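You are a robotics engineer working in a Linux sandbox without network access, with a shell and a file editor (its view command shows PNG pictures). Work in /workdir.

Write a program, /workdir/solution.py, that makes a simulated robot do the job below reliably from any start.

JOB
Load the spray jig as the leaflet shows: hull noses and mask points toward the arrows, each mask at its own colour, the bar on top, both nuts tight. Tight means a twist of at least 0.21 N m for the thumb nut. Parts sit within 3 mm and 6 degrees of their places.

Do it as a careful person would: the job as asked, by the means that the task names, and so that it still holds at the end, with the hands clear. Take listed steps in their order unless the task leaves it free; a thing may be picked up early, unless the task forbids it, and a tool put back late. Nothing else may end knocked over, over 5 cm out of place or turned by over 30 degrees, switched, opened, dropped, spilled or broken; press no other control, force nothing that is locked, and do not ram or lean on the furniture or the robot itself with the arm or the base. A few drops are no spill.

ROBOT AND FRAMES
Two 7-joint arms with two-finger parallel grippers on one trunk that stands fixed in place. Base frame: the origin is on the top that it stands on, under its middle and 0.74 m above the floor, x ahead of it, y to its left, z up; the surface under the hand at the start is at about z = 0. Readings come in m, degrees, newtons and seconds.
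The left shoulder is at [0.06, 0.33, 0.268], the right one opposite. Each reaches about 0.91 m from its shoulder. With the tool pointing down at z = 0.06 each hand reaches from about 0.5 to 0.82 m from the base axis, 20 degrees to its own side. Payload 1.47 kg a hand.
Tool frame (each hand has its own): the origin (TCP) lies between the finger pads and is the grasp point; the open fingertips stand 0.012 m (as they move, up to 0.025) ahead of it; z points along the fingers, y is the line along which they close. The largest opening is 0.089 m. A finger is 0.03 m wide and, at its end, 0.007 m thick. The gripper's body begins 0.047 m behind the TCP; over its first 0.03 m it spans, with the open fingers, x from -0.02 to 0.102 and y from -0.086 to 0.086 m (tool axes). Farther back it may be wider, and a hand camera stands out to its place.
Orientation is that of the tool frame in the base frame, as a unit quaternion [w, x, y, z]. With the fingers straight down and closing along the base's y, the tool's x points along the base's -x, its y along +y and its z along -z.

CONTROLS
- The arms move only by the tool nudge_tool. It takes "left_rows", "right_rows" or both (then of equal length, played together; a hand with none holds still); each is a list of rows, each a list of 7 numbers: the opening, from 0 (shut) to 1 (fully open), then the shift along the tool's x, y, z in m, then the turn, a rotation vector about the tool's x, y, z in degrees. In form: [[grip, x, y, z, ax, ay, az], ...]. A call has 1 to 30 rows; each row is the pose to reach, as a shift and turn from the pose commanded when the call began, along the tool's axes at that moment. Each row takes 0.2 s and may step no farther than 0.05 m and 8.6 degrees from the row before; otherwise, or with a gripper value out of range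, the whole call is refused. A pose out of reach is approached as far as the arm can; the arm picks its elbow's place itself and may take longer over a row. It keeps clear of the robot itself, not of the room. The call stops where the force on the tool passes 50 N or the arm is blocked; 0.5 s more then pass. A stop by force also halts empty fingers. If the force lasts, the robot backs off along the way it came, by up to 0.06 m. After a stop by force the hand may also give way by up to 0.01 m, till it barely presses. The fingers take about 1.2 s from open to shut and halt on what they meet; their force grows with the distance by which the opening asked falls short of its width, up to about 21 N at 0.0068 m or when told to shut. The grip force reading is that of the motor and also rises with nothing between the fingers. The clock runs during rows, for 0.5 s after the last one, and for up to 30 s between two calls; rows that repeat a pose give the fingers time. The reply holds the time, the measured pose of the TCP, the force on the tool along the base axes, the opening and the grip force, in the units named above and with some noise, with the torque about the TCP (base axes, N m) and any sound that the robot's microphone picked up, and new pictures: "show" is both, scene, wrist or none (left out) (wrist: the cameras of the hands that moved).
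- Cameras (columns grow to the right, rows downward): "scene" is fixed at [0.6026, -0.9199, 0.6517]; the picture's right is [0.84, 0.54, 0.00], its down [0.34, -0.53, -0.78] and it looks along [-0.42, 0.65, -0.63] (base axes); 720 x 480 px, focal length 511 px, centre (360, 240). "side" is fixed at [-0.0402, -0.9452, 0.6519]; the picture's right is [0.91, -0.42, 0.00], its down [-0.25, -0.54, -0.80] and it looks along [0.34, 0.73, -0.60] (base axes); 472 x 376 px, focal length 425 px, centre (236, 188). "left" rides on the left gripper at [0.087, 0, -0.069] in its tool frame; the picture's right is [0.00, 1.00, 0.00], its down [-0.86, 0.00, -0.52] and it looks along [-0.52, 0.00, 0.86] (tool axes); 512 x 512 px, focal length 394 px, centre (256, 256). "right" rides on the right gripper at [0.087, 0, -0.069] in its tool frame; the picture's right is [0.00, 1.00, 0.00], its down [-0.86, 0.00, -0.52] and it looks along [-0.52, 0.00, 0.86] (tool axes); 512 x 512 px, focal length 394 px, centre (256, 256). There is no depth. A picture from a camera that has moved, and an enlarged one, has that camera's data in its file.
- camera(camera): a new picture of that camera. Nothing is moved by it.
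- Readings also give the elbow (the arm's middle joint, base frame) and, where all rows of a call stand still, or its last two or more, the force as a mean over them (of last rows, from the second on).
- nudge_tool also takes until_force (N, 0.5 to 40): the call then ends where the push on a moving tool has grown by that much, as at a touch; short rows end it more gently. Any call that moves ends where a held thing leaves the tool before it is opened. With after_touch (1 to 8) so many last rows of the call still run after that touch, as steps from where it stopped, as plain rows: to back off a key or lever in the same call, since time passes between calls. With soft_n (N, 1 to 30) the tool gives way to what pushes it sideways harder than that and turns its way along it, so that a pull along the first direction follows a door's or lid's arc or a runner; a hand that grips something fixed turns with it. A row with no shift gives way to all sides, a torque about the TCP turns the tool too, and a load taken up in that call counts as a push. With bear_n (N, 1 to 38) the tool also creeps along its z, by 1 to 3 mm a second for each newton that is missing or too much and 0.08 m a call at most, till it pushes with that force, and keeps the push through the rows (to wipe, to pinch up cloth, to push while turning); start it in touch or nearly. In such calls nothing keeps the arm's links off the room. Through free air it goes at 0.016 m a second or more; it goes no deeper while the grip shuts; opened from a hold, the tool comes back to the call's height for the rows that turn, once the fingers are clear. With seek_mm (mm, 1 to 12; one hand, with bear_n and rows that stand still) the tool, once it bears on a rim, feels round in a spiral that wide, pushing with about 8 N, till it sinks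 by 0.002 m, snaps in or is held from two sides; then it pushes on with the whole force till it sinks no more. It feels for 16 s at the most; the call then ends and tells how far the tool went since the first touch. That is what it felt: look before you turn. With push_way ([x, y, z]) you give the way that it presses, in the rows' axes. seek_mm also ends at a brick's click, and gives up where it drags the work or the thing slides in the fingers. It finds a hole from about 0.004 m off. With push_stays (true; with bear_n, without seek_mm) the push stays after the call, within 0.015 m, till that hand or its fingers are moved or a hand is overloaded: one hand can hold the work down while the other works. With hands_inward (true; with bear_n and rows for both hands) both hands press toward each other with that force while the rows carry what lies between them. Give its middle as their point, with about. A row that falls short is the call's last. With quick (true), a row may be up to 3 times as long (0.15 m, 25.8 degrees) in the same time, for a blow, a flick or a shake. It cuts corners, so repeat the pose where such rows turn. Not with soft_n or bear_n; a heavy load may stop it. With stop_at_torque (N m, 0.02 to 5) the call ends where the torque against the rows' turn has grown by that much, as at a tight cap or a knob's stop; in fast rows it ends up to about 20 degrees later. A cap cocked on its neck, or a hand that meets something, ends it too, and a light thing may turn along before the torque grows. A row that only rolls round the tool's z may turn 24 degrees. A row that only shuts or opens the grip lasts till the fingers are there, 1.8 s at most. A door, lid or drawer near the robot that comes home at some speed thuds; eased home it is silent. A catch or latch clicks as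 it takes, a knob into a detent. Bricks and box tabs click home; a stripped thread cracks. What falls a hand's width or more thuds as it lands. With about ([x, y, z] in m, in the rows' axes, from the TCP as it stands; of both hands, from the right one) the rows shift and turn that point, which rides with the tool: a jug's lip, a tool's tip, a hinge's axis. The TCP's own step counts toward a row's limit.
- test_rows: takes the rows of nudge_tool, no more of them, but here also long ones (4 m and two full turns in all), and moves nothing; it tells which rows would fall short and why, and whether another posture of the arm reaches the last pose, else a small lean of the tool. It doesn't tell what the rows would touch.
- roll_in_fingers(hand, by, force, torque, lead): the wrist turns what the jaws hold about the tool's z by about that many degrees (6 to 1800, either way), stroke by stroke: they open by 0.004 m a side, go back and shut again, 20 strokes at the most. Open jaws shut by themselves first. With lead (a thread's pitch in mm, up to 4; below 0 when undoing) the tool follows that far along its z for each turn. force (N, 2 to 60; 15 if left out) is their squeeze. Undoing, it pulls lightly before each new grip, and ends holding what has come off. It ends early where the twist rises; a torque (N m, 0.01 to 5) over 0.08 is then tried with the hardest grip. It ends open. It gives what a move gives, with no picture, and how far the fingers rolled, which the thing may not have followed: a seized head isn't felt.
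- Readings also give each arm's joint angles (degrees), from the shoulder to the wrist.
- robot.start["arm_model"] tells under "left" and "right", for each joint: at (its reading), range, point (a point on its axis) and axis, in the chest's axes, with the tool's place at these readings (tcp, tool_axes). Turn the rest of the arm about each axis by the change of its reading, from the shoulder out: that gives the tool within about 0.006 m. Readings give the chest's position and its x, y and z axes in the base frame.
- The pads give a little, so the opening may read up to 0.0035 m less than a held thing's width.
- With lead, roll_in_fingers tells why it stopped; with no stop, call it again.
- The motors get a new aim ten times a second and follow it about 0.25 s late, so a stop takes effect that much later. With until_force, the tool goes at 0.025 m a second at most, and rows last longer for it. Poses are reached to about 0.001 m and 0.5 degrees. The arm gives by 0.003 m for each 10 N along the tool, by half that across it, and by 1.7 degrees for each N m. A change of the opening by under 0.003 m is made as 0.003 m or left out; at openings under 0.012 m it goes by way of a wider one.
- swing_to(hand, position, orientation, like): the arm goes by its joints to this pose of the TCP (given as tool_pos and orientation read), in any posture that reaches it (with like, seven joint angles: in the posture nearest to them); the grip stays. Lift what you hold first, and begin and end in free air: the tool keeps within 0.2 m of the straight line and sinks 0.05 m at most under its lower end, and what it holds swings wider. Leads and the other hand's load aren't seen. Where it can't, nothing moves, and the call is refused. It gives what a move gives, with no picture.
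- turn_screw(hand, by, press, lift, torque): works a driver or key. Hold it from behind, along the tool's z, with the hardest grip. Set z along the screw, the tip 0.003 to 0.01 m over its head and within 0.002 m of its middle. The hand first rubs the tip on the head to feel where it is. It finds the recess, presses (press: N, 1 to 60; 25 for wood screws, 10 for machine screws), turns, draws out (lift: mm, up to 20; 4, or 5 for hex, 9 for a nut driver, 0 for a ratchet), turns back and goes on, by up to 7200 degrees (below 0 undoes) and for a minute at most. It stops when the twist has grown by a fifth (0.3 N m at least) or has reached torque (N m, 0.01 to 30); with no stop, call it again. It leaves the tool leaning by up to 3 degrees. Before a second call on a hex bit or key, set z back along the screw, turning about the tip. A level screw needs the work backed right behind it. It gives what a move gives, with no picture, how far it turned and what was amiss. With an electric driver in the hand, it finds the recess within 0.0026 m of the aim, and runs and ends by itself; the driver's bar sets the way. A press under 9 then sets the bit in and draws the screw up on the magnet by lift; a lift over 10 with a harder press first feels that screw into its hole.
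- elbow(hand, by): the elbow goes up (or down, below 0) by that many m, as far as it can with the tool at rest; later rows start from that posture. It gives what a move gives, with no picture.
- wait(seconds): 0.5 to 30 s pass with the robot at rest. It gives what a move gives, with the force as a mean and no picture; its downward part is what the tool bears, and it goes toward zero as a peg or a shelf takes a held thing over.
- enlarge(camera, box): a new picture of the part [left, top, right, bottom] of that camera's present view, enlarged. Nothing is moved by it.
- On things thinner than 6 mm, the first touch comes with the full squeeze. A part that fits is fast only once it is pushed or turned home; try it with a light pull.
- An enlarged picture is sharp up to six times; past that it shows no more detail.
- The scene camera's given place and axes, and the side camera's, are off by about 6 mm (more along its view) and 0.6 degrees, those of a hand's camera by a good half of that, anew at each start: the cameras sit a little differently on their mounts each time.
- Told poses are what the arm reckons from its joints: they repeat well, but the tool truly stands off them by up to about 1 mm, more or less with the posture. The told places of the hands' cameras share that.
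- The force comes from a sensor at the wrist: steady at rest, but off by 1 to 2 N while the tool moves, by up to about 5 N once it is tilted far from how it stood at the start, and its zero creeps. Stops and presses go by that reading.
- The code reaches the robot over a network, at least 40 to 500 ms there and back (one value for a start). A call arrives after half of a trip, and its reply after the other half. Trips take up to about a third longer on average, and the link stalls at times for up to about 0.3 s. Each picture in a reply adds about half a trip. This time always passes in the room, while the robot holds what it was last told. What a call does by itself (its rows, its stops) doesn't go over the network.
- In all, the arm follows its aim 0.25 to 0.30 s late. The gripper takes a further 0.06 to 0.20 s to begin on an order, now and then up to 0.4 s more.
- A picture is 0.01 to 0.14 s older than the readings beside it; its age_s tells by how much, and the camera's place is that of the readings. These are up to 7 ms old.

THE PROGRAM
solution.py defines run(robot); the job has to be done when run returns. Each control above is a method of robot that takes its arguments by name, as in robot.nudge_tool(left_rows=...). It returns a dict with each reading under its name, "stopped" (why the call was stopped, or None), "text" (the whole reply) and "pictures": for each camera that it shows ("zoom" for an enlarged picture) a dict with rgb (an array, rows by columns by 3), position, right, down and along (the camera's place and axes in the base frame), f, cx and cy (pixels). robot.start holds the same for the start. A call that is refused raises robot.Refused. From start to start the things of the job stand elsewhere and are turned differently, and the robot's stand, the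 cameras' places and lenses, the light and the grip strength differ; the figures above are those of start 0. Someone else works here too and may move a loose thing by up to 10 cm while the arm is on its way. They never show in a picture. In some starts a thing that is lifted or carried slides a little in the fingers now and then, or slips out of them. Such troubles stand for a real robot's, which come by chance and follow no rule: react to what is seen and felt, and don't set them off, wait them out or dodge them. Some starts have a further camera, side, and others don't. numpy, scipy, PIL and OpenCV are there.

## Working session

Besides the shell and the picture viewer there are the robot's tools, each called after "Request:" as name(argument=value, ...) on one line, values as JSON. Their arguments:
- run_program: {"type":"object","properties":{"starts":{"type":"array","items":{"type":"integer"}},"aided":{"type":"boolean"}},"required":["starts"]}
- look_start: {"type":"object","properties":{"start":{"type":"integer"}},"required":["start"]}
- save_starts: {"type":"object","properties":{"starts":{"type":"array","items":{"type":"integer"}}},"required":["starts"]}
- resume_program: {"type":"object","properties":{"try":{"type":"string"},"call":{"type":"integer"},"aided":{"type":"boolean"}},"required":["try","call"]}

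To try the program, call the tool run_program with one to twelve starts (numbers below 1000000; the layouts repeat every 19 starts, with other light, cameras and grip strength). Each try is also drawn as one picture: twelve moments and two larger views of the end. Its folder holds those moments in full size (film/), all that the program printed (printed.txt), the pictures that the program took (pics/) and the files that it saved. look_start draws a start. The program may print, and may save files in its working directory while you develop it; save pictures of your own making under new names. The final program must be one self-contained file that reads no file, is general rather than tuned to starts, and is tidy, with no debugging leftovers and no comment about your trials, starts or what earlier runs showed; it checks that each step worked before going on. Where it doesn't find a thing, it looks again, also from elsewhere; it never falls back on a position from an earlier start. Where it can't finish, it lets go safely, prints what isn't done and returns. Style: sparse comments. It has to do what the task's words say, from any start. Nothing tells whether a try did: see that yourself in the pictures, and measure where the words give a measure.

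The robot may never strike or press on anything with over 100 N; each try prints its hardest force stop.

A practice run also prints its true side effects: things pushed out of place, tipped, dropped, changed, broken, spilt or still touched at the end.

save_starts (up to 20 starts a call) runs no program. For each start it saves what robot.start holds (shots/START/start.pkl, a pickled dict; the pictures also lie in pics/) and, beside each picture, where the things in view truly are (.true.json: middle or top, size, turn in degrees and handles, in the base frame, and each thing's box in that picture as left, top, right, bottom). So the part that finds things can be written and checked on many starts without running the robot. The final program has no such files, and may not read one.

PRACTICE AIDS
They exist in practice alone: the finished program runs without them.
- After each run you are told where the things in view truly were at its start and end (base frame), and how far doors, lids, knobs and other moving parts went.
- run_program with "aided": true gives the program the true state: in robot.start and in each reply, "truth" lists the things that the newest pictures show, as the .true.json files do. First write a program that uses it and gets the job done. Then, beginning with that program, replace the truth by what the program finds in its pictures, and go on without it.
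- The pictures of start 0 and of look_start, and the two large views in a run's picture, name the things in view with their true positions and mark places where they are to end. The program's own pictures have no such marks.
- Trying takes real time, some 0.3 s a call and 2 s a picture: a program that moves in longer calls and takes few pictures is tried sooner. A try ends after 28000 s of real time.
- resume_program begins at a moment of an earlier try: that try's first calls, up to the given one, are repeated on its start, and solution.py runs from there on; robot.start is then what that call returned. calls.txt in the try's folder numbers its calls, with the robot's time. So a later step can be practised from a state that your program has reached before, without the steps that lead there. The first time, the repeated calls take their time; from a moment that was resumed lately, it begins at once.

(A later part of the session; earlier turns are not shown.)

```bash
cd /workdir && ls && cat build.sh && wc -l src/*.py && cat src/00_head.py src/10_arm.py
```

```text
__pycache__
base.py
build.sh
caps.py
dbg.py
dev.py
devfit.py
ed.py
explore_base.py
geo.py
kin.py
lay.py
lg.sh
lib.py
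main.py
main_mech.py
mont.py
moved.py
o0.txt
o1.txt
pics
runs
shots
solution.py
src
src_v1
src_v2
start0
summ.py
sup.py
t1.py
t10.py
t11.py
t12.py
t13.py
t14.py
t15.py
t16.py
t17.py
t18.py
t19.py
t2.py
t20.py
t21.py
t22.py
t23.py
t24.py
t25.py
t26.py
t27.py
t28.py
t29.py
t3.py
t30.py
t31.py
t32.py
t33.py
t34.py
t35.py
t36.py
t37.py
t38.py
t39.py
t4.py
t40.py
t41.py
t42.py
t43.py
t44.py
t45.py
t46.py
t5.py
t6.py
t7.py
t8.py
t9.py
t_kin.py
tight.py
v
vw.py
x1.py
x2.py
x_probe.py
x_resume.py
x_touch.py
x_undo.py
#!/bin/bash
cd /workdir
if [ "$1" = "final" ]; then cat src/*.py > solution.py; else cat src/*.py dbg.py $1 > solution.py; fi
python3 -m py_compile solution.py && wc -l solution.py
  104 src/00_head.py
  279 src/10_arm.py
  271 src/20_vision.py
  216 src/25_things.py
   50 src/28_room.py
  183 src/30_rig.py
  662 src/40_job.py
 1765 total
"""Loads the spray jig: three hulls, three masks, the clamp bar and two thumb nuts."""
from copy import copy
from dataclasses import dataclass
from itertools import chain

import cv2
import numpy as np
from scipy.optimize import least_squares
from scipy.spatial.transform import Rotation

MM = 0.001
DEG = np.pi / 180
HANDS = ("left", "right")


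class Trouble(Exception):
    """A step did not work; the caller may try it again another way."""


class Halt(Trouble):
    """The robot stopped a move by itself."""


# ---------------------------------------------------------------- frames

def turn_about(axis, angle):
    c, s = np.cos(angle), np.sin(angle)
    i, j = (axis + 1) % 3, (axis + 2) % 3
    m = np.zeros(np.shape(angle) + (3, 3))
    m[..., axis, axis] = 1
    m[..., i, i], m[..., i, j], m[..., j, i], m[..., j, j] = c, -s, s, c
    return m


def ry(angle):
    return turn_about(1, angle)


def rz(angle):
    return turn_about(2, angle)


def frame(place=(0, 0, 0), axes=None):
    m = np.eye(4)
    m[:3, 3] = place
    if axes is not None:
        m[:3, :3] = axes
    return m


def flat(x, y, yaw=0.0, z=0.0):
    return frame((x, y, z), rz(yaw))


def small(six):
    return frame(six[:3], Rotation.from_rotvec(six[3:]).as_matrix())


def six_of(m):
    return np.r_[m[:3, 3], Rotation.from_matrix(m[:3, :3]).as_rotvec()]


def inv(m):
    return frame(-m[:3, :3].T @ m[:3, 3], m[:3, :3].T)


def carry(m, points):
    return np.asarray(points) @ m[:3, :3].T + m[:3, 3]


def raised(m, dz):
    return frame((0, 0, dz)) @ m


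def yaw_of(m):
    return np.arctan2(m[1, 0], m[0, 0])


def tilt_of(m):
    return np.arccos(np.clip(m[2, 2], -1, 1))


def wrap(angle):
    return (angle + np.pi) % (2 * np.pi) - np.pi


def unit(v):
    return v / np.maximum(np.linalg.norm(v, axis=-1, keepdims=True), 1e-12)


def apart(a, b):
    """Distance and angle between two frames."""
    d = six_of(inv(a) @ b)
    return np.linalg.norm(d[:3]), np.linalg.norm(d[3:])


def fingers_down(x, y, z, yaw):
    """Tool frame with its x, the camera's side, toward yaw."""
    return frame((x, y, z), rz(yaw) @ np.diag([1.0, -1.0, -1.0]))


def other_hand(hand):
    return HANDS[hand == "left"]

# ---------------------------------------------------------------- the arms' shape and reach

FULL_OPENING = 0.0888
FINGERS = slice(8, None)

# Outline of the left arm in mm, link by link, as radius and polyline; the right arm mirrors it.
LINKS = (
    (50, ((0, 0, 0), (0, -95, 0), (0, -85, 100), (0, 0, 172))),
    (49, ((0, 0, 172), (0, -20, 232), (52, -20, 293))),
    (48, ((0, -20, 0), (0, 85, 0), (-70, 85, 40), (-77, 80, 115), (-77, 0, 130), (-77, 0, 170))),
    (39, ((0, 0, -170), (0, 65, -70), (0, 70, 0))),
    (43, ((0, 60, 0), (0, -15, 0), (-76, 0, 0), (-76, 0, 105))),
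)


def beads(radius, line, spacing):
    line = np.array(line, float)
    out = [line[:1]]
    for a, b in zip(line, line[1:]):
        out.append(np.linspace(a, b, int(np.ceil(np.linalg.norm(b - a) / spacing)) + 1)[1:])
    out = np.vstack(out)
    return np.c_[out, np.full(len(out), radius)] * MM


def tip_reach(opening):
    """How far the fingertips stand ahead of the TCP."""
    return np.sqrt(0.055 ** 2 - max(0.0, opening / 2 - 0.009) ** 2) - 0.030


def hand_balls(opening):
    w, tip = opening / 2 / MM, tip_reach(opening) / MM
    parts = [beads(27, ((0, -26, -72), (0, 26, -72)), 30), beads(31, ((0, -20, -110), (0, 20, -110)), 40),
             beads(20, ((-32, 0, -88),), 1), beads(19, ((85, 0, -72),), 1), beads(10, ((58, 0, -90),), 1)]
    for s in (-1, 1):
        parts.append(beads(8, ((0, s * (w + 14), tip - 44), (0, s * (47 + 0.73 * w), 1.95 * tip - 92)), 10))
        parts += [beads(7, ((x, s * (w + 3), tip - 7), (x, s * (w + 6), tip - 37)), 15) for x in (-9, 9)]
    return np.vstack(parts)


class Arm:
    """Kinematics of one arm, for many postures at a time."""

    def __init__(self, start, hand):
        model = start["arm_model"][hand]
        chest = frame(start["chest position"])
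        moved, points, axes = np.eye(4), [], []
        for at, point, axis in zip(model["at"], np.array(model["point"]), np.array(model["axis"])):
            points.append(carry(chest @ moved, point))
            axes.append(moved[:3, :3] @ axis)
            back = Rotation.from_rotvec(-unit(axis) * at * DEG).as_matrix()
            moved = moved @ frame(point - back @ point, back)
        tcp = carry(chest @ moved, model["tcp"])
        self.sign = np.sign(np.sum(axes, axis=1))
        self.rest = np.round(moved[:3, :3] @ np.array(model["tool_axes"]).T)
        self.sense = self.sign[6] * self.rest[2, 2]
        self.shoulder = points[1]
        self.upper, self.fore, self.hand = (
            v * (1, 0, 1) for v in (points[3] - points[1], points[5] - points[3], tcp - points[5]))
        self.low, self.high = np.array(model["range"]).T * DEG
        side = np.sign(self.shoulder[1])
        self.links = [beads(r, line, 45) * (1, side, 1, 1) for r, line in LINKS]
        self.column = beads(50, ((0, 0, 25), (0, 0, 230)), 35) + np.r_[self.shoulder[:2], 0, 0]

    def chain(self, q):
        """Origins and axes of the five links and of the tool."""
        t = np.atleast_2d(q) * self.sign
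        m2 = rz(t[:, 0]) @ ry(t[:, 1])
        m3 = m2 @ rz(t[:, 2])
        m4 = m3 @ ry(t[:, 3])
        m5 = m4 @ rz(t[:, 4])
        m6 = m5 @ ry(t[:, 5])
        shoulder = np.broadcast_to(self.shoulder, (len(t), 3))
        elbow = shoulder + m3 @ self.upper
        wrist = elbow + m4 @ self.fore
        return ((shoulder, shoulder, elbow, wrist, wrist, wrist + m6 @ self.hand),
                (m2, m3, m4, m5, m6, m6 @ rz(t[:, 6]) @ self.rest))

    def tool(self, q):
        places, axes = self.chain(q)
        return frame(places[-1][0], axes[-1][0])

    def balls(self, q, hand):
        """Balls that cover each link and the hand."""
        return [np.concatenate([p[:, None] + b[:, :3] @ m.transpose(0, 2, 1),
                                np.broadcast_to(b[:, 3:], (len(p), len(b), 1))], axis=2)
                for p, m, b in zip(*self.chain(q), self.links + [hand])]

    def jacobian(self, q):
        (s, _, e, w, _, p), (m2, m3, m4, m5, m6, tool) = self.chain(q)
        up = np.broadcast_to((0.0, 0.0, 1.0), s.shape)
        axes = np.stack([up, m2[..., 1], m3[..., 2], m4[..., 1], m5[..., 2], m6[..., 1], m6[..., 2]], 1)
        axes = axes * self.sign[:, None]
        levers = p[:, None] - np.stack([s, s, s, e, w, w, p], 1)
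        return np.concatenate([np.cross(axes, levers), 0.3 * axes], 2).transpose(0, 2, 1), p, tool

    def follow(self, q, target, steps=8):
        """Postures reached by the least joint motion to a tool frame, and whether they got there."""
        q = np.array(np.atleast_2d(q))
        for left in [*range(steps, 0, -1), 1, 1]:
            j, p, tool = self.jacobian(q)
            spin = Rotation.from_matrix(target[:3, :3] @ tool.transpose(0, 2, 1)).as_rotvec()
            miss = np.c_[target[:3, 3] - p, 0.3 * spin]
            pull = np.linalg.solve(j @ j.transpose(0, 2, 1) + 1e-5 * np.eye(6), miss[..., None] / left)
            q += np.clip((j.transpose(0, 2, 1) @ pull)[..., 0], -0.4, 0.4)
        return q, np.linalg.norm(miss, axis=1) < MM

    def upright(self, q, height):
        """The nearest postures that hold the fingers straight down, at height or above it."""
        q = np.array(np.atleast_2d(q))
        for _ in range(6):
            j, p, tool = self.jacobian(q)
            j, miss = j[:, 2:5], np.c_[np.maximum(0, height - p[:, 2]), -0.3 * tool[:, 1, 2], 0.3 * tool[:, 0, 2]]
            pull = np.linalg.solve(j @ j.transpose(0, 2, 1) + 1e-4 * np.eye(3), miss[..., None])
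            q += np.clip((j.transpose(0, 2, 1) @ pull)[..., 0], -0.4, 0.4)
        return q

    def ease(self, q):
        """How far postures are from losing a direction of motion."""
        return np.linalg.svd(self.jacobian(q)[0], compute_uv=False)[:, -1]

    def play(self, q):
        return np.minimum(q - self.low, self.high - q).min(-1)

    def postures(self, target, step=5 * DEG):
        """All postures that reach a tool frame, sampled over the last joint."""
        t7 = np.arange(self.low[6], self.high[6], step)
        m6 = target[:3, :3] @ self.rest.T @ rz(-t7)
        span = target[:3, 3] - m6 @ self.hand - self.shoulder
        u, v = np.linalg.norm(self.upper), np.linalg.norm(self.fore)
        cos = ((span ** 2).sum(1) - u * u - v * v) / (2 * u * v)
        t7, m6, span, cos = (a[np.abs(cos) < 1] for a in (t7, m6, span, cos))
        t4 = np.arccos(cos) + np.arctan2(*self.upper[::2]) - np.arctan2(*self.fore[::2])
        inner, span = unit(self.upper + ry(t4) @ self.fore), unit(span)
        y = np.broadcast_to((0.0, 1.0, 0.0), inner.shape)
        own = np.stack([inner, y, np.cross(inner, y)], 1)
        e1 = unit(np.cross((1e-4, 0, 1), span))
        e2 = np.cross(span, e1)
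        fore = (own @ ry(t4))[..., 2]
        k0, k1, k2 = ((m6[..., 1] * e).sum(1) for e in (span, e1, e2))
        cos = -fore[:, 0] * k0 / (fore[:, 2] * np.hypot(k1, k2) + 1e-12)
        found = []
        for way in (-1, 1):
            swivel = (np.arctan2(-k1, k2) + way * np.arccos(np.clip(cos, -1, 1)))[:, None]
            across = np.cos(swivel) * e1 + np.sin(swivel) * e2
            m3 = np.stack([span, across, np.cross(span, across)], 2) @ own
            m = (m3 @ ry(t4)).transpose(0, 2, 1) @ m6
            t5, t6 = np.arctan2(-m[:, 0, 1], m[:, 1, 1]), np.arctan2(-m[:, 2, 0], m[:, 2, 2])
            for s in (-1, 1):
                t = np.c_[np.arctan2(s * m3[:, 1, 2], s * m3[:, 0, 2]), s * np.arccos(np.clip(m3[:, 2, 2], -1, 1)),
                          np.arctan2(s * m3[:, 2, 1], -s * m3[:, 2, 0]), t4, t5, t6, t7]
                found.append(t[np.abs(cos) < 1] * self.sign)
        q = np.vstack(found)
        return q[self.play(q) > 0]


# ---------------------------------------------------------------- free space and paths

TRUNK = np.vstack([beads(45, ((-50, 0, 100), (-90, 0, 850)), 60), beads(55, ((0, 0, 15),), 1),
                   beads(30, ((-110, 0, 80), (45, 0, 80)), 30)])


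def ball_gap(a, b):
    p, q = a[..., :3], np.swapaxes(b[..., :3], -1, -2)
    square = (p * p).sum(-1)[..., None] + (q * q).sum(-2)[..., None, :] - 2 * p @ q
    return (np.sqrt(np.maximum(square, 0)) - a[..., :, None, 3] - b[..., None, :, 3]).min((-1, -2))


def box_gap(balls, boxes):
    gap = np.full(len(balls), np.inf)
    for place, half in boxes:
        out = np.abs(carry(inv(place), balls[..., :3])) - half
        d = np.linalg.norm(np.maximum(out, 0), axis=-1) + np.minimum(out.max(-1), 0)
        gap = np.minimum(gap, (d - balls[..., 3]).min(1))
    return gap


def crowding(gap, least=0.0):
    """The cost of passing something closely."""
    return np.where(gap > least, 200 * np.maximum(0, 0.012 - gap), np.inf)


class Space:
    """What one arm must keep clear of: tall boxes in the room, the rest of the robot, and itself."""

    def __init__(self, arm, boxes, others, columns, hand):
        self.arm, self.boxes, self.others, self.columns, self.hand = arm, boxes, others, columns, hand

    def gaps(self, q, floor=-1.0):
        """Spare clearance of the hand in the room, of the arm, and beyond what the robot keeps from itself."""
        q = np.atleast_2d(q)
        if len(q) > 128 or not len(q):
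            return np.hstack([np.zeros((3, 0))] + [self.gaps(q[i:i + 128], floor) for i in range(0, len(q), 128)])
        root, upper, elbow, fore, wrist, hand = self.arm.balls(q, self.hand)
        links = np.concatenate([root, upper, elbow, fore, wrist], 1)
        outer = np.concatenate([fore, wrist, hand], 1)
        arm = [box_gap(links, self.boxes) - 0.012, 0.5 * (self.arm.play(q) - 3 * DEG),
               (links[..., 2] - links[..., 3]).min(1) - 0.1, (hand[..., 2] - hand[..., 3]).min(1) - floor,
               ball_gap(elbow, self.arm.column), ball_gap(outer, root),
               ball_gap(hand, np.concatenate([upper, elbow], 1)), ball_gap(hand[:, 5:], fore) + 0.005]
        body = [ball_gap(links, self.others) - 0.012, ball_gap(hand, self.others) - 0.012,
                ball_gap(outer, self.columns) - 0.028]
        return np.array([box_gap(hand, self.boxes), np.min(arm, axis=0), np.min(body, axis=0)])

    def slack(self, q, floor):
        return (self.gaps(q, floor) - ((0.006,), (0,), (0,))).min(0)

    def strain(self, q):
        """How undesirable postures are; infinite where they collide."""
        hand, arm, body = self.gaps(q)
        cost = crowding(hand) + 120 * np.maximum(0, 0.035 - arm) + 1.5 * crowding(body + 0.012) + crowding(body, -1)
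        cost += 40 * np.maximum(0, 0.09 - self.arm.ease(q)) + 3 * np.maximum(0, 25 * DEG - self.arm.play(q))
        return np.where(arm > 0, cost + 0.25 * (q[:, [0, 2, 4]] ** 2).sum(1), np.inf)

    def trace(self, q, frames):
        """Where postures end up after the tool has gone through frames, and their worst strain on the way."""
        q, worst = np.array(np.atleast_2d(q)), np.zeros(len(np.atleast_2d(q)))
        for target in frames:
            alive = np.flatnonzero(worst < np.inf)
            if not len(alive):
                break
            q[alive], there = self.arm.follow(q[alive], target, 1)
            worst[alive] = np.where(there, np.maximum(worst[alive], self.strain(q[alive])), np.inf)
        return q, worst

    def stands(self, frames):
        """Postures at the first frame from which the tool can go through the rest, where they end, their strain."""
        q = self.arm.postures(frames[0], 10 * DEG)
        ends, worst = self.trace(q, frames)
        return q[worst < np.inf], ends[worst < np.inf], worst[worst < np.inf]

    def route(self, start, goal, floor, rng, lean=np.pi, tries=300, direct=True):
        """A chain of postures from start to goal whose straight joint moves are free, or None."""
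        need = min(0.006, self.slack([start, goal], floor).min() - 0.002)
        ends = [self.arm.tool(q) for q in (start, goal)]
        top = max(end[2, 3] for end in ends)
        lean = min(np.pi, max(lean, *(np.pi - tilt_of(end) + 2 * DEG for end in ends)))

        def free(a, b):
            q = np.linspace(a, b, int(np.abs(b - a).max() / (2.5 * DEG)) + 2)
            return ((self.arm.chain(q)[1][-1][:, 2, 2] <= -np.cos(lean)).all()
                    and all((self.slack(part, floor) > need).all() for part in (q[::5], q)))

        def shortened(path):
            i = 0
            while direct and i < len(path) - 2:
                j = next(j for j in range(len(path) - 1, i, -1) if j == i + 1 or free(path[i], path[j]))
                path, i = path[:i + 1] + path[j:], i + 1
            return path

        if direct and free(start, goal):
            return [start, goal]
        for lift in (0.01, 0.08, 0.2) if direct else ():
            inner = self.arm.upright(np.linspace(start, goal, 9)[1:-1], top + lift)
            path = [start, *inner, goal]
            if self.slack(inner, floor).min() > need and all(free(a, b) for a, b in zip(path, path[1:])):
                return shortened(path)
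        trees = [[(start, None)], [(goal, None)]]
        for n in range(tries):
            aim = start + rng.uniform() * (goal - start) + rng.normal(size=7) * rng.uniform(0.1, 0.9)
            aim = np.clip(aim, self.arm.low, self.arm.high)
            grown = []
            for tree in trees[::1 - 2 * (n % 2)]:
                near = min(tree, key=lambda node: np.linalg.norm(node[0] - aim))
                if not grown:
                    aim = near[0] + (aim - near[0]) * min(1, 0.7 / (np.linalg.norm(aim - near[0]) + 1e-9))
                    aim = self.arm.upright(aim, top)[0] if lean < np.pi else aim
                if not free(near[0], aim):
                    break
                tree.append((aim, near))
                grown.append(tree)
            if len(grown) == 2:
                halves = [[], []]
                for half, tree in zip(halves, trees):
                    node = tree[-1]
                    while node:
                        half.append(node[0])
                        node = node[1]
                return shortened(halves[0][::-1] + halves[1][1:])
        return None
```

```bash
cd /workdir && cat src/20_vision.py
```

```text
# ---------------------------------------------------------------- pictures

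MOUNT = frame((0.0866, 0, -0.0692), ry(-31.1 * DEG) @ rz(90 * DEG))
ANY = (-9, 9)

# Ranges of log red/green, log blue/green and log brightness, each relative to the table top.
COLOURS = {
    "sand": ((0.01, 0.145), (-0.30, -0.075), (-1.1, 9)),
    "gold": ((-0.02, 0.38), (-9, -0.28), ANY),
    "red": ((0.42, 9), ANY, ANY),
    "green": ((-9, -0.15), ANY, ANY),
    "brown": ((0.14, 0.42), (-0.42, 0.05), ANY),
    "white": ((-0.1, 0.06), (-0.12, 0.2), (-0.55, 9)),
    "steel": ((-0.16, -0.027), (-0.03, 0.3), (-0.7, 9)),
    "paper": ((-0.06, 0.03), (0.028, 0.16), (-0.55, 9)),
    "dark": (ANY, ANY, (-9, -0.8)),
}


def blurred(image, sigma):
    return cv2.GaussianBlur(image, (0, 0), sigma)


def sample(image, pixels):
    at = (pixels.reshape(len(pixels), -1, 2) - 0.5).astype(np.float32)
    return cv2.remap(image, at[..., 0], at[..., 1], cv2.INTER_LINEAR).reshape(pixels.shape[:-1] + image.shape[2:])


class Eye:
    """A hand's camera: how far it truly sits off its told place, and its colour cast."""

    def __init__(self):
        self.error = np.eye(4)
        self.cast = None


class View:
    """One picture; shown marks the pixels that nothing is known to cover."""

    def __init__(self, eye, picture, tcp, opening):
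        axes = Rotation.from_matrix(np.array([picture["right"], picture["down"], picture["along"]]).T).as_matrix()
        self.eye, self.tool = eye, frame(tcp, axes @ MOUNT[:3, :3].T)
        self.told = self.tool @ MOUNT
        self.rgb = picture["rgb"].astype(np.float32)
        self.f, self.centre = picture["f"], np.array([picture["cx"], picture["cy"]])
        log = np.log(self.rgb + 6)
        self.tones = np.dstack([log[..., 0] - log[..., 1], log[..., 2] - log[..., 1], log.mean(2)])
        self.tones[..., 2] -= np.percentile(self.tones[..., 2], 72)
        self.shown = np.pad(np.ones(np.subtract(log.shape[:2], 6), np.float32), 3)
        self.hide_fingers(opening)
        if eye.cast is None:
            self.learn_cast()

    @property
    def camera(self):
        return self.told @ self.eye.error

    def pixels(self, points):
        local = carry(inv(self.camera), points)
        return np.clip(local[..., :2] / np.maximum(local[..., 2:], MM) * self.f + self.centre, -3e4, 3e4)

    def scale(self, point):
        """Pixels to the metre at a point."""
        return self.f / max(0.05, carry(inv(self.camera), point)[2])

    def without(self, outlines):
        """This view with what lies within the outlines left out."""
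        view = copy(self)
        view.shown = self.shown.copy()
        for points in outlines:
            corners = cv2.convexHull(self.pixels(points).astype(np.int32))
            cv2.fillConvexPoly(view.shown, corners, 0)
            cv2.polylines(view.shown, [corners], True, 0, 6)
        return view

    def hide_fingers(self, opening):
        near = np.zeros(self.shown.shape, np.uint8)
        for *at, radius in hand_balls(opening)[FINGERS]:
            at = carry(self.tool, at)
            cv2.circle(near, self.pixels(at).astype(int).tolist(), int((radius + 0.009) * self.scale(at)), 1, -1)
        red, blue, light = blurred(self.tones, 1.5).transpose(2, 0, 1)
        dark = near & (light < -0.75) & (np.abs(red) < 0.17) & (blue > -0.27)
        dark = cv2.morphologyEx(dark, cv2.MORPH_OPEN, np.ones((5, 5), np.uint8))
        _, labels = cv2.connectedComponents(dark)
        fingers = np.isin(labels, np.r_[labels[-1], labels[:, 0], labels[:, -1]]) & (dark > 0)
        self.shown[cv2.dilate(fingers.astype(np.uint8), np.ones((9, 9), np.uint8)) > 0] = 0

    def learn_cast(self):
        """Takes the camera's colour cast from the table top below it."""
        y = self.camera[1, 3]
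        pixels = self.pixels(floor_grid(np.linspace(0.15, 0.5, 40), np.linspace(y - 0.14, y + 0.14, 40), 0.0))
        tones = sample(blurred(self.tones, 1.5), pixels)[sample(self.shown, pixels) > 0.9][::3, :2]
        alike = np.linalg.norm(tones[:, None] - tones, axis=2) < 0.025
        self.eye.cast = np.median(tones[alike[alike.sum(1).argmax()]], axis=0)

    def likeness(self, colour, sigma):
        """For each pixel, from -1 where it is not of that colour to 1 where it is."""
        if colour == "rough":
            grain = np.abs(blurred(self.tones[..., 2], 0.5) - blurred(self.tones[..., 2], 2.5))
            return np.clip(blurred(grain, sigma) / 0.05, 0, 1)
        tones = blurred(self.tones, sigma) - np.r_[self.eye.cast, 0]
        low, high = np.array(COLOURS[colour]).T
        inside = np.minimum(tones - low, high - tones) / (0.02, 0.025, 0.15)
        return np.clip(inside.min(2), -1, 1).astype(np.float32)


def floor_grid(xs, ys, z):
    return np.stack([*np.meshgrid(xs, ys, indexing="ij"), np.full((len(xs), len(ys)), z)], -1)


def mosaic(views, images, points):
    """Values at points, mostly from the view that looks straightest at them, and how well they are seen."""
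    total, weights, seen = 0, 1e-20, 0
    for view, image in zip(views, images):
        pixels = view.pixels(points)
        shown = sample(view.shown, pixels)
        weight = shown * (1 + (((pixels - view.centre) / view.f) ** 2).sum(-1)) ** -16
        total, weights, seen = total + weight * sample(image, pixels), weights + weight, np.maximum(seen, shown)
    return (total / weights).astype(np.float32), seen


def table_edge(views, axis, run, band):
    """The first dark seam across the table along run, or the end of what is in sight."""
    points = floor_grid(run, band, 0.0) if axis == 0 else floor_grid(band, run, 0.0).swapaxes(0, 1)
    light, seen = mosaic(views, [view.tones[..., 2] for view in views], points)
    depth = np.minimum(light[:-12], light[12:]) - light[6:-6]
    seen = (seen[:-12] > 0.9) & (seen[12:] > 0.9)
    end = run[0]
    for at, dips, usable in zip(run[6:], depth, seen):
        if usable.sum() > 6:
            end = at
            if np.mean(dips[usable] > 0.12) > 0.5:
                break
    return end


def search(views, kind, low, high, z=0.0, count=1, turns=None):
    """The best places for a thing between the corners low and high, with scores up to 1."""
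    cell = kind.cell
    radius = max(np.hypot(*points[:, :2].T).max() for _, _, points in kind.spots)
    pad = int(radius / cell) + 2
    xs, ys = (np.arange(a - pad * cell, b + pad * cell, cell) for a, b in zip(low, high))
    middle = np.r_[xs.mean(), ys.mean(), z]
    images, maps, probes = {}, {}, []
    for colour, weight, points in kind.spots:
        if colour not in images:
            images[colour] = [v.likeness(colour, max(0.8, 0.5 * cell * v.scale(middle))) for v in views]
        for x, y, height in points:
            if (colour, height) not in maps:
                maps[colour, height] = np.multiply(*mosaic(views, images[colour], floor_grid(xs, ys, z + height)))
            probes.append((maps[colour, height], complex(x, y) / cell, weight / len(points)))
    first, last = turns or (0, kind.period)
    best = np.full((len(xs) - 2 * pad, len(ys) - 2 * pad), -1, np.float32)
    yaws = np.zeros_like(best)
    for yaw in np.arange(first, last, 1.5 * cell / radius):
        score = np.zeros_like(best)
        for image, at, weight in probes:
            at *= np.exp(1j * yaw)
            i, j = pad + round(at.real), pad + round(at.imag)
            cv2.scaleAdd(image[i:i + score.shape[0], j:j + score.shape[1]], weight, score, score)
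        yaws[score > best] = yaw
        best = np.maximum(best, score)
    found = []
    for _ in range(count):
        i, j = np.unravel_index(blurred(best, 0.7).argmax(), best.shape)
        found.append((float(best[i, j]), flat(xs[i + pad], ys[j + pad], yaws[i, j], z)))
        cv2.circle(best, (int(j), int(i)), int(kind.spacing / cell), -1, -1)
    return found


@dataclass
class Fit:
    """A measured pose, the share of its edges that were seen there, and its covariance in its own axes."""
    pose: np.ndarray
    support: float
    spread: np.ndarray


def edges_seen(view, edges, pose, reach):
    """Looks across each edge for the step in colour; gives the edge's points, normals and pixels."""
    profile, along, outward, tint = edges
    world, each = carry(pose, profile), np.arange(len(profile))
    pixels = view.pixels(world)
    tangent, away = (view.pixels(world[:, 0] + 1e-4 * v @ pose[:3, :3].T) - pixels[:, 0] for v in (along, outward))
    tangent = unit(tangent)
    normal = tangent[:, ::-1] * (1, -1)
    normal *= np.sign((away * normal).sum(1, keepdims=True))
    outermost = (pixels * normal[:, None]).sum(2).argmax(1)
    points, pixels = profile[each, outermost], pixels[each, outermost]
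    steps = np.arange(-reach - 1.5, reach + 1.6, 0.5)
    lines = pixels[:, None] + steps[:, None] * normal[:, None]
    colours = np.mean([sample(view.rgb, lines + k * tangent[:, None]) for k in (-1.5, 0, 1.5)], axis=0)
    change, steps = colours[:, :-4] - colours[:, 4:], steps[2:-2]
    sharpness = np.where(tint.any(1, keepdims=True), (change * unit(tint)[:, None]).sum(2),
                         np.linalg.norm(change, axis=2))
    peak = (sharpness * np.exp(-0.5 * (steps / reach) ** 2))[:, 1:-1].argmax(1) + 1
    a, b, c = (sharpness[each, peak + k] for k in (-1, 0, 1))
    offset = steps[peak] + 0.5 * np.clip(0.5 * (a - c) / np.minimum(a - 2 * b + c, -1e-6), -1, 1)
    found = pixels + offset[:, None] * normal
    shown = np.minimum(sample(view.shown, pixels), sample(view.shown, found)) > 0.9
    clear = shown & (b > 6)
    return points[clear], normal[clear], found[clear], shown.sum()


def leeway(across, up, tilt, yaw):
    """How far a guess may be off, from mm and degrees."""
    return np.array([across * MM, across * MM, up * MM, tilt * DEG, tilt * DEG, yaw * DEG])


def fit(view, edges, guess, freedom, reach=0.004):
    """Fits a thing's edges to a picture."""
    pose, prior, scale = guess, np.diag(freedom ** -2), view.scale(guess[:3, 3])
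    support, information = 0.0, prior
    for width in np.geomspace(max(3.0, reach * scale), 2.0, 6):
        points, normal, found, shown = edges_seen(view, edges, pose, width)
        if len(points) < 12:
            return Fit(guess, 0.0, np.linalg.inv(prior))
        for _ in range(5):
            placed = inv(view.camera) @ pose
            local = carry(placed, points)
            ray, zoom = local[:, :2] / local[:, 2:], view.f / local[:, 2]
            miss = ((ray * view.f + view.centre - found) * normal).sum(1)
            slope = np.c_[normal, -(normal * ray).sum(1)] * zoom[:, None] @ placed[:3, :3]
            slope = np.c_[slope, np.cross(points, slope)]
            noise = np.hypot(0.4, 0.15 * MM * zoom)
            weight = 1 / (1 + (miss / np.maximum(noise, width / 4)) ** 2) ** 2 / (2 * noise) ** 2
            information = slope.T @ (slope * weight[:, None]) + prior
            pull = slope.T @ (miss * weight) + prior @ six_of(inv(guess) @ pose)
            pose = pose @ small(-np.linalg.solve(information, pull))
        support = np.sum(np.abs(miss) < 1.5 * noise + 0.3) / shown
    return Fit(pose, support, np.linalg.inv(information))


def toward(view, pose, dz):
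    """The pose that looks much the same in the view but lies higher by dz."""
    ray = view.camera[:3, 3] - pose[:3, 3]
    return frame(ray * dz / ray[2]) @ pose


def best_fit(view, edges, guesses, freedom, reach=0.004):
    """The best fit from several guesses; a later one has to be clearly better."""
    best = Fit(None, -1.0, None)
    for guess in guesses:
        seen = fit(view, edges, guess, freedom, reach)
        if seen.support > best.support + 0.04:
            best = seen
        if best.support > 0.88:
            break
    return best


def calibrate(views, kind, places):
    """Finds the camera's true mount from views of one thing from several sides; gives the thing's pose."""
    eye, x = views[0].eye, np.r_[np.zeros(6), places[0][:2, 3], yaw_of(places[0])]
    for reach, needed in ((0.008, 1), (0.006, 2), (0.003, 3)):
        fits = [best_fit(view, kind.edges, [toward(view, place, dz) for dz in (0, 0.008, -0.008)],
                         leeway(4, 4, 1, 2), reach) for view, place in zip(views, places)]
        seen = [(view.told, inv(view.camera) @ f.pose,
                 np.linalg.cholesky(np.linalg.inv(f.spread + np.diag(leeway(0.4, 0.4, 0.15, 0.15) ** 2))).T)
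                for view, f in zip(views, fits) if f.support > 0.6]
        if len(seen) < needed:
            raise Trouble(f"the {kind.name} wasn't seen well enough")

        def misses(x):
            return np.concatenate([weight @ six_of(inv(told @ small(x[:6]) @ local) @ flat(*x[6:]))
                                   for told, local, weight in seen] + [x[:6] / leeway(4, 4, 0.4, 0.4)])

        x = least_squares(misses, x, loss="soft_l1", f_scale=2, x_scale=MM).x
        eye.error, places = small(x[:6]), [flat(*x[6:])] * len(views)
    return places[0]
```

```bash
cd /workdir && cat src/25_things.py src/28_room.py
```

```text
# ---------------------------------------------------------------- the things, in mm

# Steps in colour from outside an edge to inside it; CHANGE stands for any step.
CHANGE, BRIGHT, DARK, GOLD, RED = (0, 0, 0), (1, 1, 1), (-1, -1, -1), (1, 1, -2.2), (1, -1, -0.3)


def edge(a, b, count, tint=CHANGE, profile=((0, 0),), margin=0.1):
    """Samples of an edge with the thing on its left; profile lists (out, up) steps that may form the skyline."""
    a, b = np.array(a, float), np.array(b, float)
    along = unit(b - a)
    outward = unit(np.array([along[1], -along[0], 0]))
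    points = a + np.linspace(margin, 1 - margin, count)[:, None] * (b - a)
    points = np.stack([points + outward * out + (0, 0, up) for out, up in (profile * 3)[:3]], 1)
    return [(points * MM, *(np.tile(v, (count, 1)) for v in (along, outward, tint)))]


def outline(corners, z, counts, *args, **keys):
    sides = zip(corners, corners[1:] + corners[:1], counts)
    return [e for a, b, count in sides if count for e in edge((*a, z), (*b, z), count, *args, **keys)]


def rim(x, radius, z, count, *args):
    corners = (circle(radius / np.cos(np.pi / count), count, 0)[:, :2] / MM + (x, 0)).tolist()
    return outline(corners, z, [1] * count, *args, margin=0.5)


def joined(edges):
    return [np.concatenate(column) for column in zip(*edges)]


def placed(place, edges):
    profile, along, outward, tint = edges
    return [carry(place, profile), along @ place[:3, :3].T, outward @ place[:3, :3].T, tint]


def oblong(x0, x1, y0, y1):
    return [(x0, y0), (x1, y0), (x1, y1), (x0, y1)]


def grid(xs, ys, *zs):
    return np.array([(x, y, z) for x in xs for y in ys for z in zs], float) * MM


def circle(radius, count, z):
    angles = np.arange(count) * 2 * np.pi / count
    return np.c_[radius * np.cos(angles), radius * np.sin(angles), np.full(count, z)] * MM


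def border(x0, x1, half, z, nx, ny):
    return np.vstack([grid(np.linspace(x0, x1, nx + 2)[1:-1], (-half, half), z),
                      grid((x0, x1), np.linspace(-half, half, ny + 2)[1:-1], z)])


@dataclass(eq=False)
class Kind:
    """How a thing looks: colours at spots, for finding it, and edges, for measuring it."""
    name: str
    spots: list
    edges: list
    corners: np.ndarray
    spacing: float
    cell: float = 2 * MM
    period: float = 2 * np.pi

    @property
    def round(self):
        return self.period < 1

    def leeway(self, across, up, tilt, yaw):
        return leeway(across, up, tilt, 0.01 if self.round else yaw)


NESTS = (-90, 0, 90)
STUD = 148


def jig_edges():
    edges = outline(oblong(-72.5, 82.7, -163.7, 163.7), 14.2, (16, 32, 16, 32), CHANGE,
                    ((0, 0), (1, -1.5), (1, -14)), 0.04)
    for y in NESTS:
        for s in (-1, 1):
            for corners in (((59, 8.9), (69.3, 8.9), (69.3, 22), (59, 22)), ((69.3, 22), (82, 0), (82, 22))):
                corners = [(cx, y + s * cy) for cx, cy in corners][::s]
                edges += outline(corners, 14.2, [3] * len(corners), DARK, margin=0.25)
            for x in (25, -36):
                corners = oblong(x - 5, x + 5, y + s * 28, y + s * 30)[::s]
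                edges += outline(corners, 21.7, (0, 1, 3, 1) if s > 0 else (3, 1, 0, 1), BRIGHT, margin=0.3)
        edges += outline(oblong(50.5, 53, y - 14, y + 14), 24.7, (1, 4, 1, 0), BRIGHT, margin=0.3)
        edges += outline(oblong(-61, -58.5, y - 22, y + 22), 22.6, (1, 0, 1, 6), BRIGHT, margin=0.3)
    return joined(edges)


def hull_edges():
    side = dict(profile=((0, 0), (0, -13.5)))
    return joined(rim(0, 10.6, 21.3, 32, DARK) + edge((-50, -24.8, 19.5), (35, -24.8, 19.5), 16, **side)
                  + edge((35, 24.8, 19.5), (-50, 24.8, 19.5), 16, **side) + edge((48, -15, 13.5), (48, 15, 13.5), 6))


def mask_edges():
    side = ((0, 0), (0, -11))
    return joined(edge((-58, 28.6, 11), (-58, -28.6, 11), 12, GOLD) + edge((38, -28.6, 11), (38, 28.6, 11), 12)
                  + edge((-48, -28.6, 11), (30, -28.6, 11), 14, GOLD, side)
                  + edge((30, 28.6, 11), (-48, 28.6, 11), 14, GOLD, side)
                  + outline([(38, -28.6), (58, -3), (58, 3), (38, 28.6)], 11, (5, 0, 5, 0))
                  + rim(0, 8.85, 28.3, 20, CHANGE, ((0, 0), (0, -17.3))))


def on_card(ys, ups):
    return grid((0,), ys, *ups) @ ry(LEAN).T


LEAN = 30 * DEG
LEAFLET = Kind(
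    "leaflet",
    [("paper", 0.25, on_card(np.linspace(-190, 190, 9), (14,))),
     ("paper", 0.25, on_card((-200, 200), (30, 90, 150, 210))),
     ("paper", -0.25, on_card(np.linspace(-190, 190, 9), (-8,))),
     ("paper", -0.25, on_card((-220, 220), (30, 90, 150, 210)))],
    joined(outline([(0, 210), (0, -210)], 3, (30, 0)) + edge((0, -210, 3), (153, -210, 265), 20)
           + edge((153, -210, 265), (153, 210, 265), 30) + edge((153, 210, 265), (0, 210, 3), 20)),
    np.vstack([on_card((-210, 210), (0, 306)), grid((193,), (-210, 210), 0)]), 0.2, 4 * MM)
JAR = Kind("jar", [("dark", 0.5, circle(18, 8, 72)), ("dark", -0.5, circle(36, 12, 72))],
           [], grid((-28, 28), (-28, 28), 0, 72), 0.05, 3 * MM, 0.01)
JIG = Kind(
    "jig",
    [("steel", 0.35, border(-64, 52, 156, 14, 4, 10)), ("steel", -0.35, border(-84, 94, 175, 7, 5, 10)),
     ("steel", -0.15, grid((66,), [y + d for y in NESTS for d in (-15, 0, 15)], 14)),
     ("steel", 0.15, grid((-48,), [y + d for y in NESTS for d in (-15, 0, 15)], 14))],
    jig_edges(), grid((-74, 84), (-165, 165), 0, 25), 0.2, 4 * MM)
HULL = Kind(
    "hull",
    [("dark", 0.25, circle(6, 6, 21)), ("sand", 0.35, grid((-46, -32, -18, 18, 30, 41), (-18, 0, 18), 20)),
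     ("sand", -0.3, border(-63, 56, 33, 10, 6, 3)),
     ("rough", 0.15, grid((-48, -44, -40), (-12, -6, 0, 6, 12), 20)),
     ("rough", -0.15, grid((32, 36, 40), (-12, -6, 0, 6, 12), 20))],
    hull_edges(), grid((-56, 48), (-25, 25), 0, 22), 0.045)
MASKS = {colour: Kind(
    f"{colour} mask",
    [("gold", 0.3, border(-53, 33, 23, 11, 5, 4)), ("gold", -0.25, border(-66, 45, 37, 6, 5, 4)),
     (colour, 0.2, grid((44,), (-10, 0, 10), 11)), (colour, 0.25, circle(5, 6, 29))],
    mask_edges(), grid((-58, 58), (-29, 29), 0, 12), 0.05) for colour in ("green", "brown", "white")}
BAR = Kind(
    "bar",
    [("red", 0.4, grid(np.linspace(-130, 130, 8), (-6, 6), 12)), ("red", 0.1, grid((-159, 159), (-6, 6), 12)),
     ("red", -0.4, grid(np.linspace(-150, 150, 8), (-21, 21), 6)), ("red", -0.1, grid((-173, 173), (-6, 6), 6))],
    joined(outline(oblong(-165, 165, -12, 12), 12, (50, 5, 50, 5), RED, ((0, 0), (0, -12)), 0.1)
           + rim(STUD, 4.9, 12, 16, (-1, 0, 0)) + rim(-STUD, 4.9, 12, 16, (-1, 0, 0))),
    grid((-165, 165), (-12, 12), 0, 12), 0.1, 3 * MM, np.pi)
NUT = Kind(
    "nut", [("gold", 0.5, circle(10, 8, 15)), ("gold", -0.5, circle(24, 12, 7))],
    joined(rim(0, 14.75, 15, 25) + rim(0, 14.75, 15, 23, CHANGE, ((0, 0), (0, -10)))
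           + rim(0, 4.15, 15, 24, (-1, -1, 0))),
    grid((-15, 15), (-15, 15), 0, 15), 0.028, 1.5 * MM, 0.01)
UPTURNED = Kind(
    "upturned nut", [("gold", 0.5, circle(12, 8, 10)), ("gold", -0.5, circle(21, 12, 5))],
    joined(rim(0, 14.75, 10, 25) + rim(0, 14.75, 10, 17, CHANGE, ((0, 0), (0, -10))) + rim(0, 8.85, 15, 14)
           + rim(0, 4.9, 15, 16, (-1, -1, 0))),
    NUT.corners, 0.028, 1.5 * MM, 0.01)
STUD_TIP = joined(rim(0, 4, 82, 24, (-1, 1, 1), ((0, 0), (0, -13.5))))
STUDS = [grid((-4, 4), (y - 4, y + 4), 0, 82) for y in (-STUD, STUD)]
FIXTURES = [grid((-73, 83), (-164, 164), 0, 14), *STUDS,
            *(grid((-10, 10), (y - 10, y + 10), 0, 56) for y in (-STUD, STUD)),
            *(grid((x - 3, x + 3), (y - 22, y + 22), 0, 24) for x in (-60, 52) for y in NESTS),
            *(grid((x - 5, x + 5), (y - 30, y + 30), 0, 21) for x in (-36, 25) for y in NESTS)]


@dataclass(eq=False)
class Handling:
    """How a part is held and put in place."""
    grips: list
    width: float
    opening: float
    release: float
    depth: float
    trials: np.ndarray
    peek: float = 0.0
    seek: float = 0.0


def grip_at(x, z, yaw, pitch=0):
    return frame((x * MM, 0, z * MM), ry(pitch * DEG)) @ fingers_down(0, 0, 0, yaw * DEG)


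# Grips are tool frames in the part's frame, each with a cost; trials are the aims tried in turn, in mm.
AROUND = np.array([(0, 0), (0, 0), (1, 0), (-1, 0), (0, 0.8), (0, -0.8)])
BY_SIDES = Handling(
    [(cost + abs(pitch) / 5, grip_at(x, z + abs(pitch) / 6, yaw, pitch)) for pitch in (0, -18, 18)
     for x, z, cost in ((-14, 31.8, 0), (0, 31.8, 1), (14, 33.5, 2.5), (-30, 33.5, 3), (-14, 38, 8))
     for yaw in (0, 180)],
    0.0497, 0.062, 0.056, 0.011, 3 * AROUND)
BY_KNOB = Handling([(0.5 * (yaw % 90 > 0), grip_at(0, 39.3, yaw)) for yaw in range(0, 360, 45)],
                   0.018, 0.036, 0.03, 0.011, 2 * AROUND)
BY_MIDDLE = Handling([(0, grip_at(0, 26.5, yaw)) for yaw in (0, 180)], 0.024, 0.035, 0.034, 0.027,
                     3 * AROUND[:4], peek=0.1, seek=4)
BY_RIM = Handling([(0, grip_at(0, 27.1, yaw)) for yaw in range(0, 360, 60)], 0.0295, 0.044, 0.044, 0.008,
                  1.2 * AROUND[:4], seek=3)
BY_COLLAR = Handling([(0, grip_at(0, 35.7, yaw)) for yaw in range(0, 360, 60)], 0.018, 0.032, 0.032, 0.0, AROUND[:0])


class Part:
    """A thing to load: its pose if known, the tool's frame in it while held, its pose in the jig once in place."""

    def __init__(self, kind, handling):
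        self.kind, self.handling = kind, handling
        self.pose = self.grip = self.seat = None

    def outline(self):
        return carry(self.pose, self.kind.corners)

    def balls(self, grip):
        """Balls that cover it, in the tool's frame."""
        low, high = self.kind.corners.min(0), self.kind.corners.max(0)
        xs, ys = (np.linspace(a + 0.009, b - 0.009, int((b - a) / 0.03) + 2) for a, b in zip(low[:2], high[:2]))
        centres = carry(inv(grip), floor_grid(xs, ys, 0.011).reshape(-1, 3))
        return np.c_[centres, np.full(len(centres), 0.013)]

# ---------------------------------------------------------------- the room

def box(place, corners):
    low, high = corners.min(0), corners.max(0)
    return place @ frame((low + high) / 2), (high - low) / 2


class Room:
    """The table's edges and the tall things on it. Until it is surveyed, all but its near part is barred."""

    def __init__(self):
        self.back, self.left, self.right = 0.64, 0.485, -0.6
        self.leaflet = None
        self.jars = []

    def survey(self, views):
        score, place = search(views, LEAFLET, (0.3, -0.4), (0.7, 0.4), turns=(-0.5, 0.5))[0]
        if score < 0.5:
            raise Trouble("the leaflet isn't in sight")
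        view = max(views, key=lambda v: v.shown.mean() - abs(v.camera[1, 3] - place[1, 3]))
        self.leaflet = fit(view, LEAFLET.edges, place, leeway(6, 0.1, 0.01, 2), 0.012).pose
        views = [view.without(self.screen()) for view in views]
        run, along = np.arange(0.3, 0.95, 2 * MM), np.arange(0.1, 0.6, 0.005)
        self.left, self.right = table_edge(views, 1, run + 0.1, along), table_edge(views, 1, -run - 0.1, along)
        self.back = table_edge(views, 0, run + 0.28, np.arange(-0.8, self.left - 0.02, 0.005))
        self.jars = [place for score, place in search(views, JAR, *self.bounds(0.15), count=5) if score > 0.5]

    def screen(self):
        return [carry(self.leaflet, LEAFLET.corners)]

    def open_at(self, point):
        """Whether a loose thing could lie there."""
        low, high = self.bounds()
        x, y, _ = carry(inv(self.leaflet), point)
        return np.all(low < point[:2]) and np.all(point[:2] < high) and not (0 < x < 0.19 and abs(y) < 0.21)

    def bounds(self, near=-0.04):
        return np.array([near, self.right]), np.array([self.back, self.left])

    def tall(self):
        far = np.array([2, 2, 2.0])
        boxes = [(flat(self.back + 2, 0), far), (flat(0, self.left + 2), far),
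                 (flat(0, self.right - 2.15), far * (1, 1, 0.14))]
        if self.leaflet is None:
            return boxes + [(flat(2.42, 0), far * (1, 1, 0.135))]
        card = self.leaflet @ frame(axes=ry(LEAN))
        return boxes + [box(card, grid((-6, 10), (-216, 216), 0, 312)),
                        box(self.leaflet, grid((100, 193), (-150, 150), 0, 150)),
                        *(box(jar, JAR.corners) for jar in self.jars)]
```

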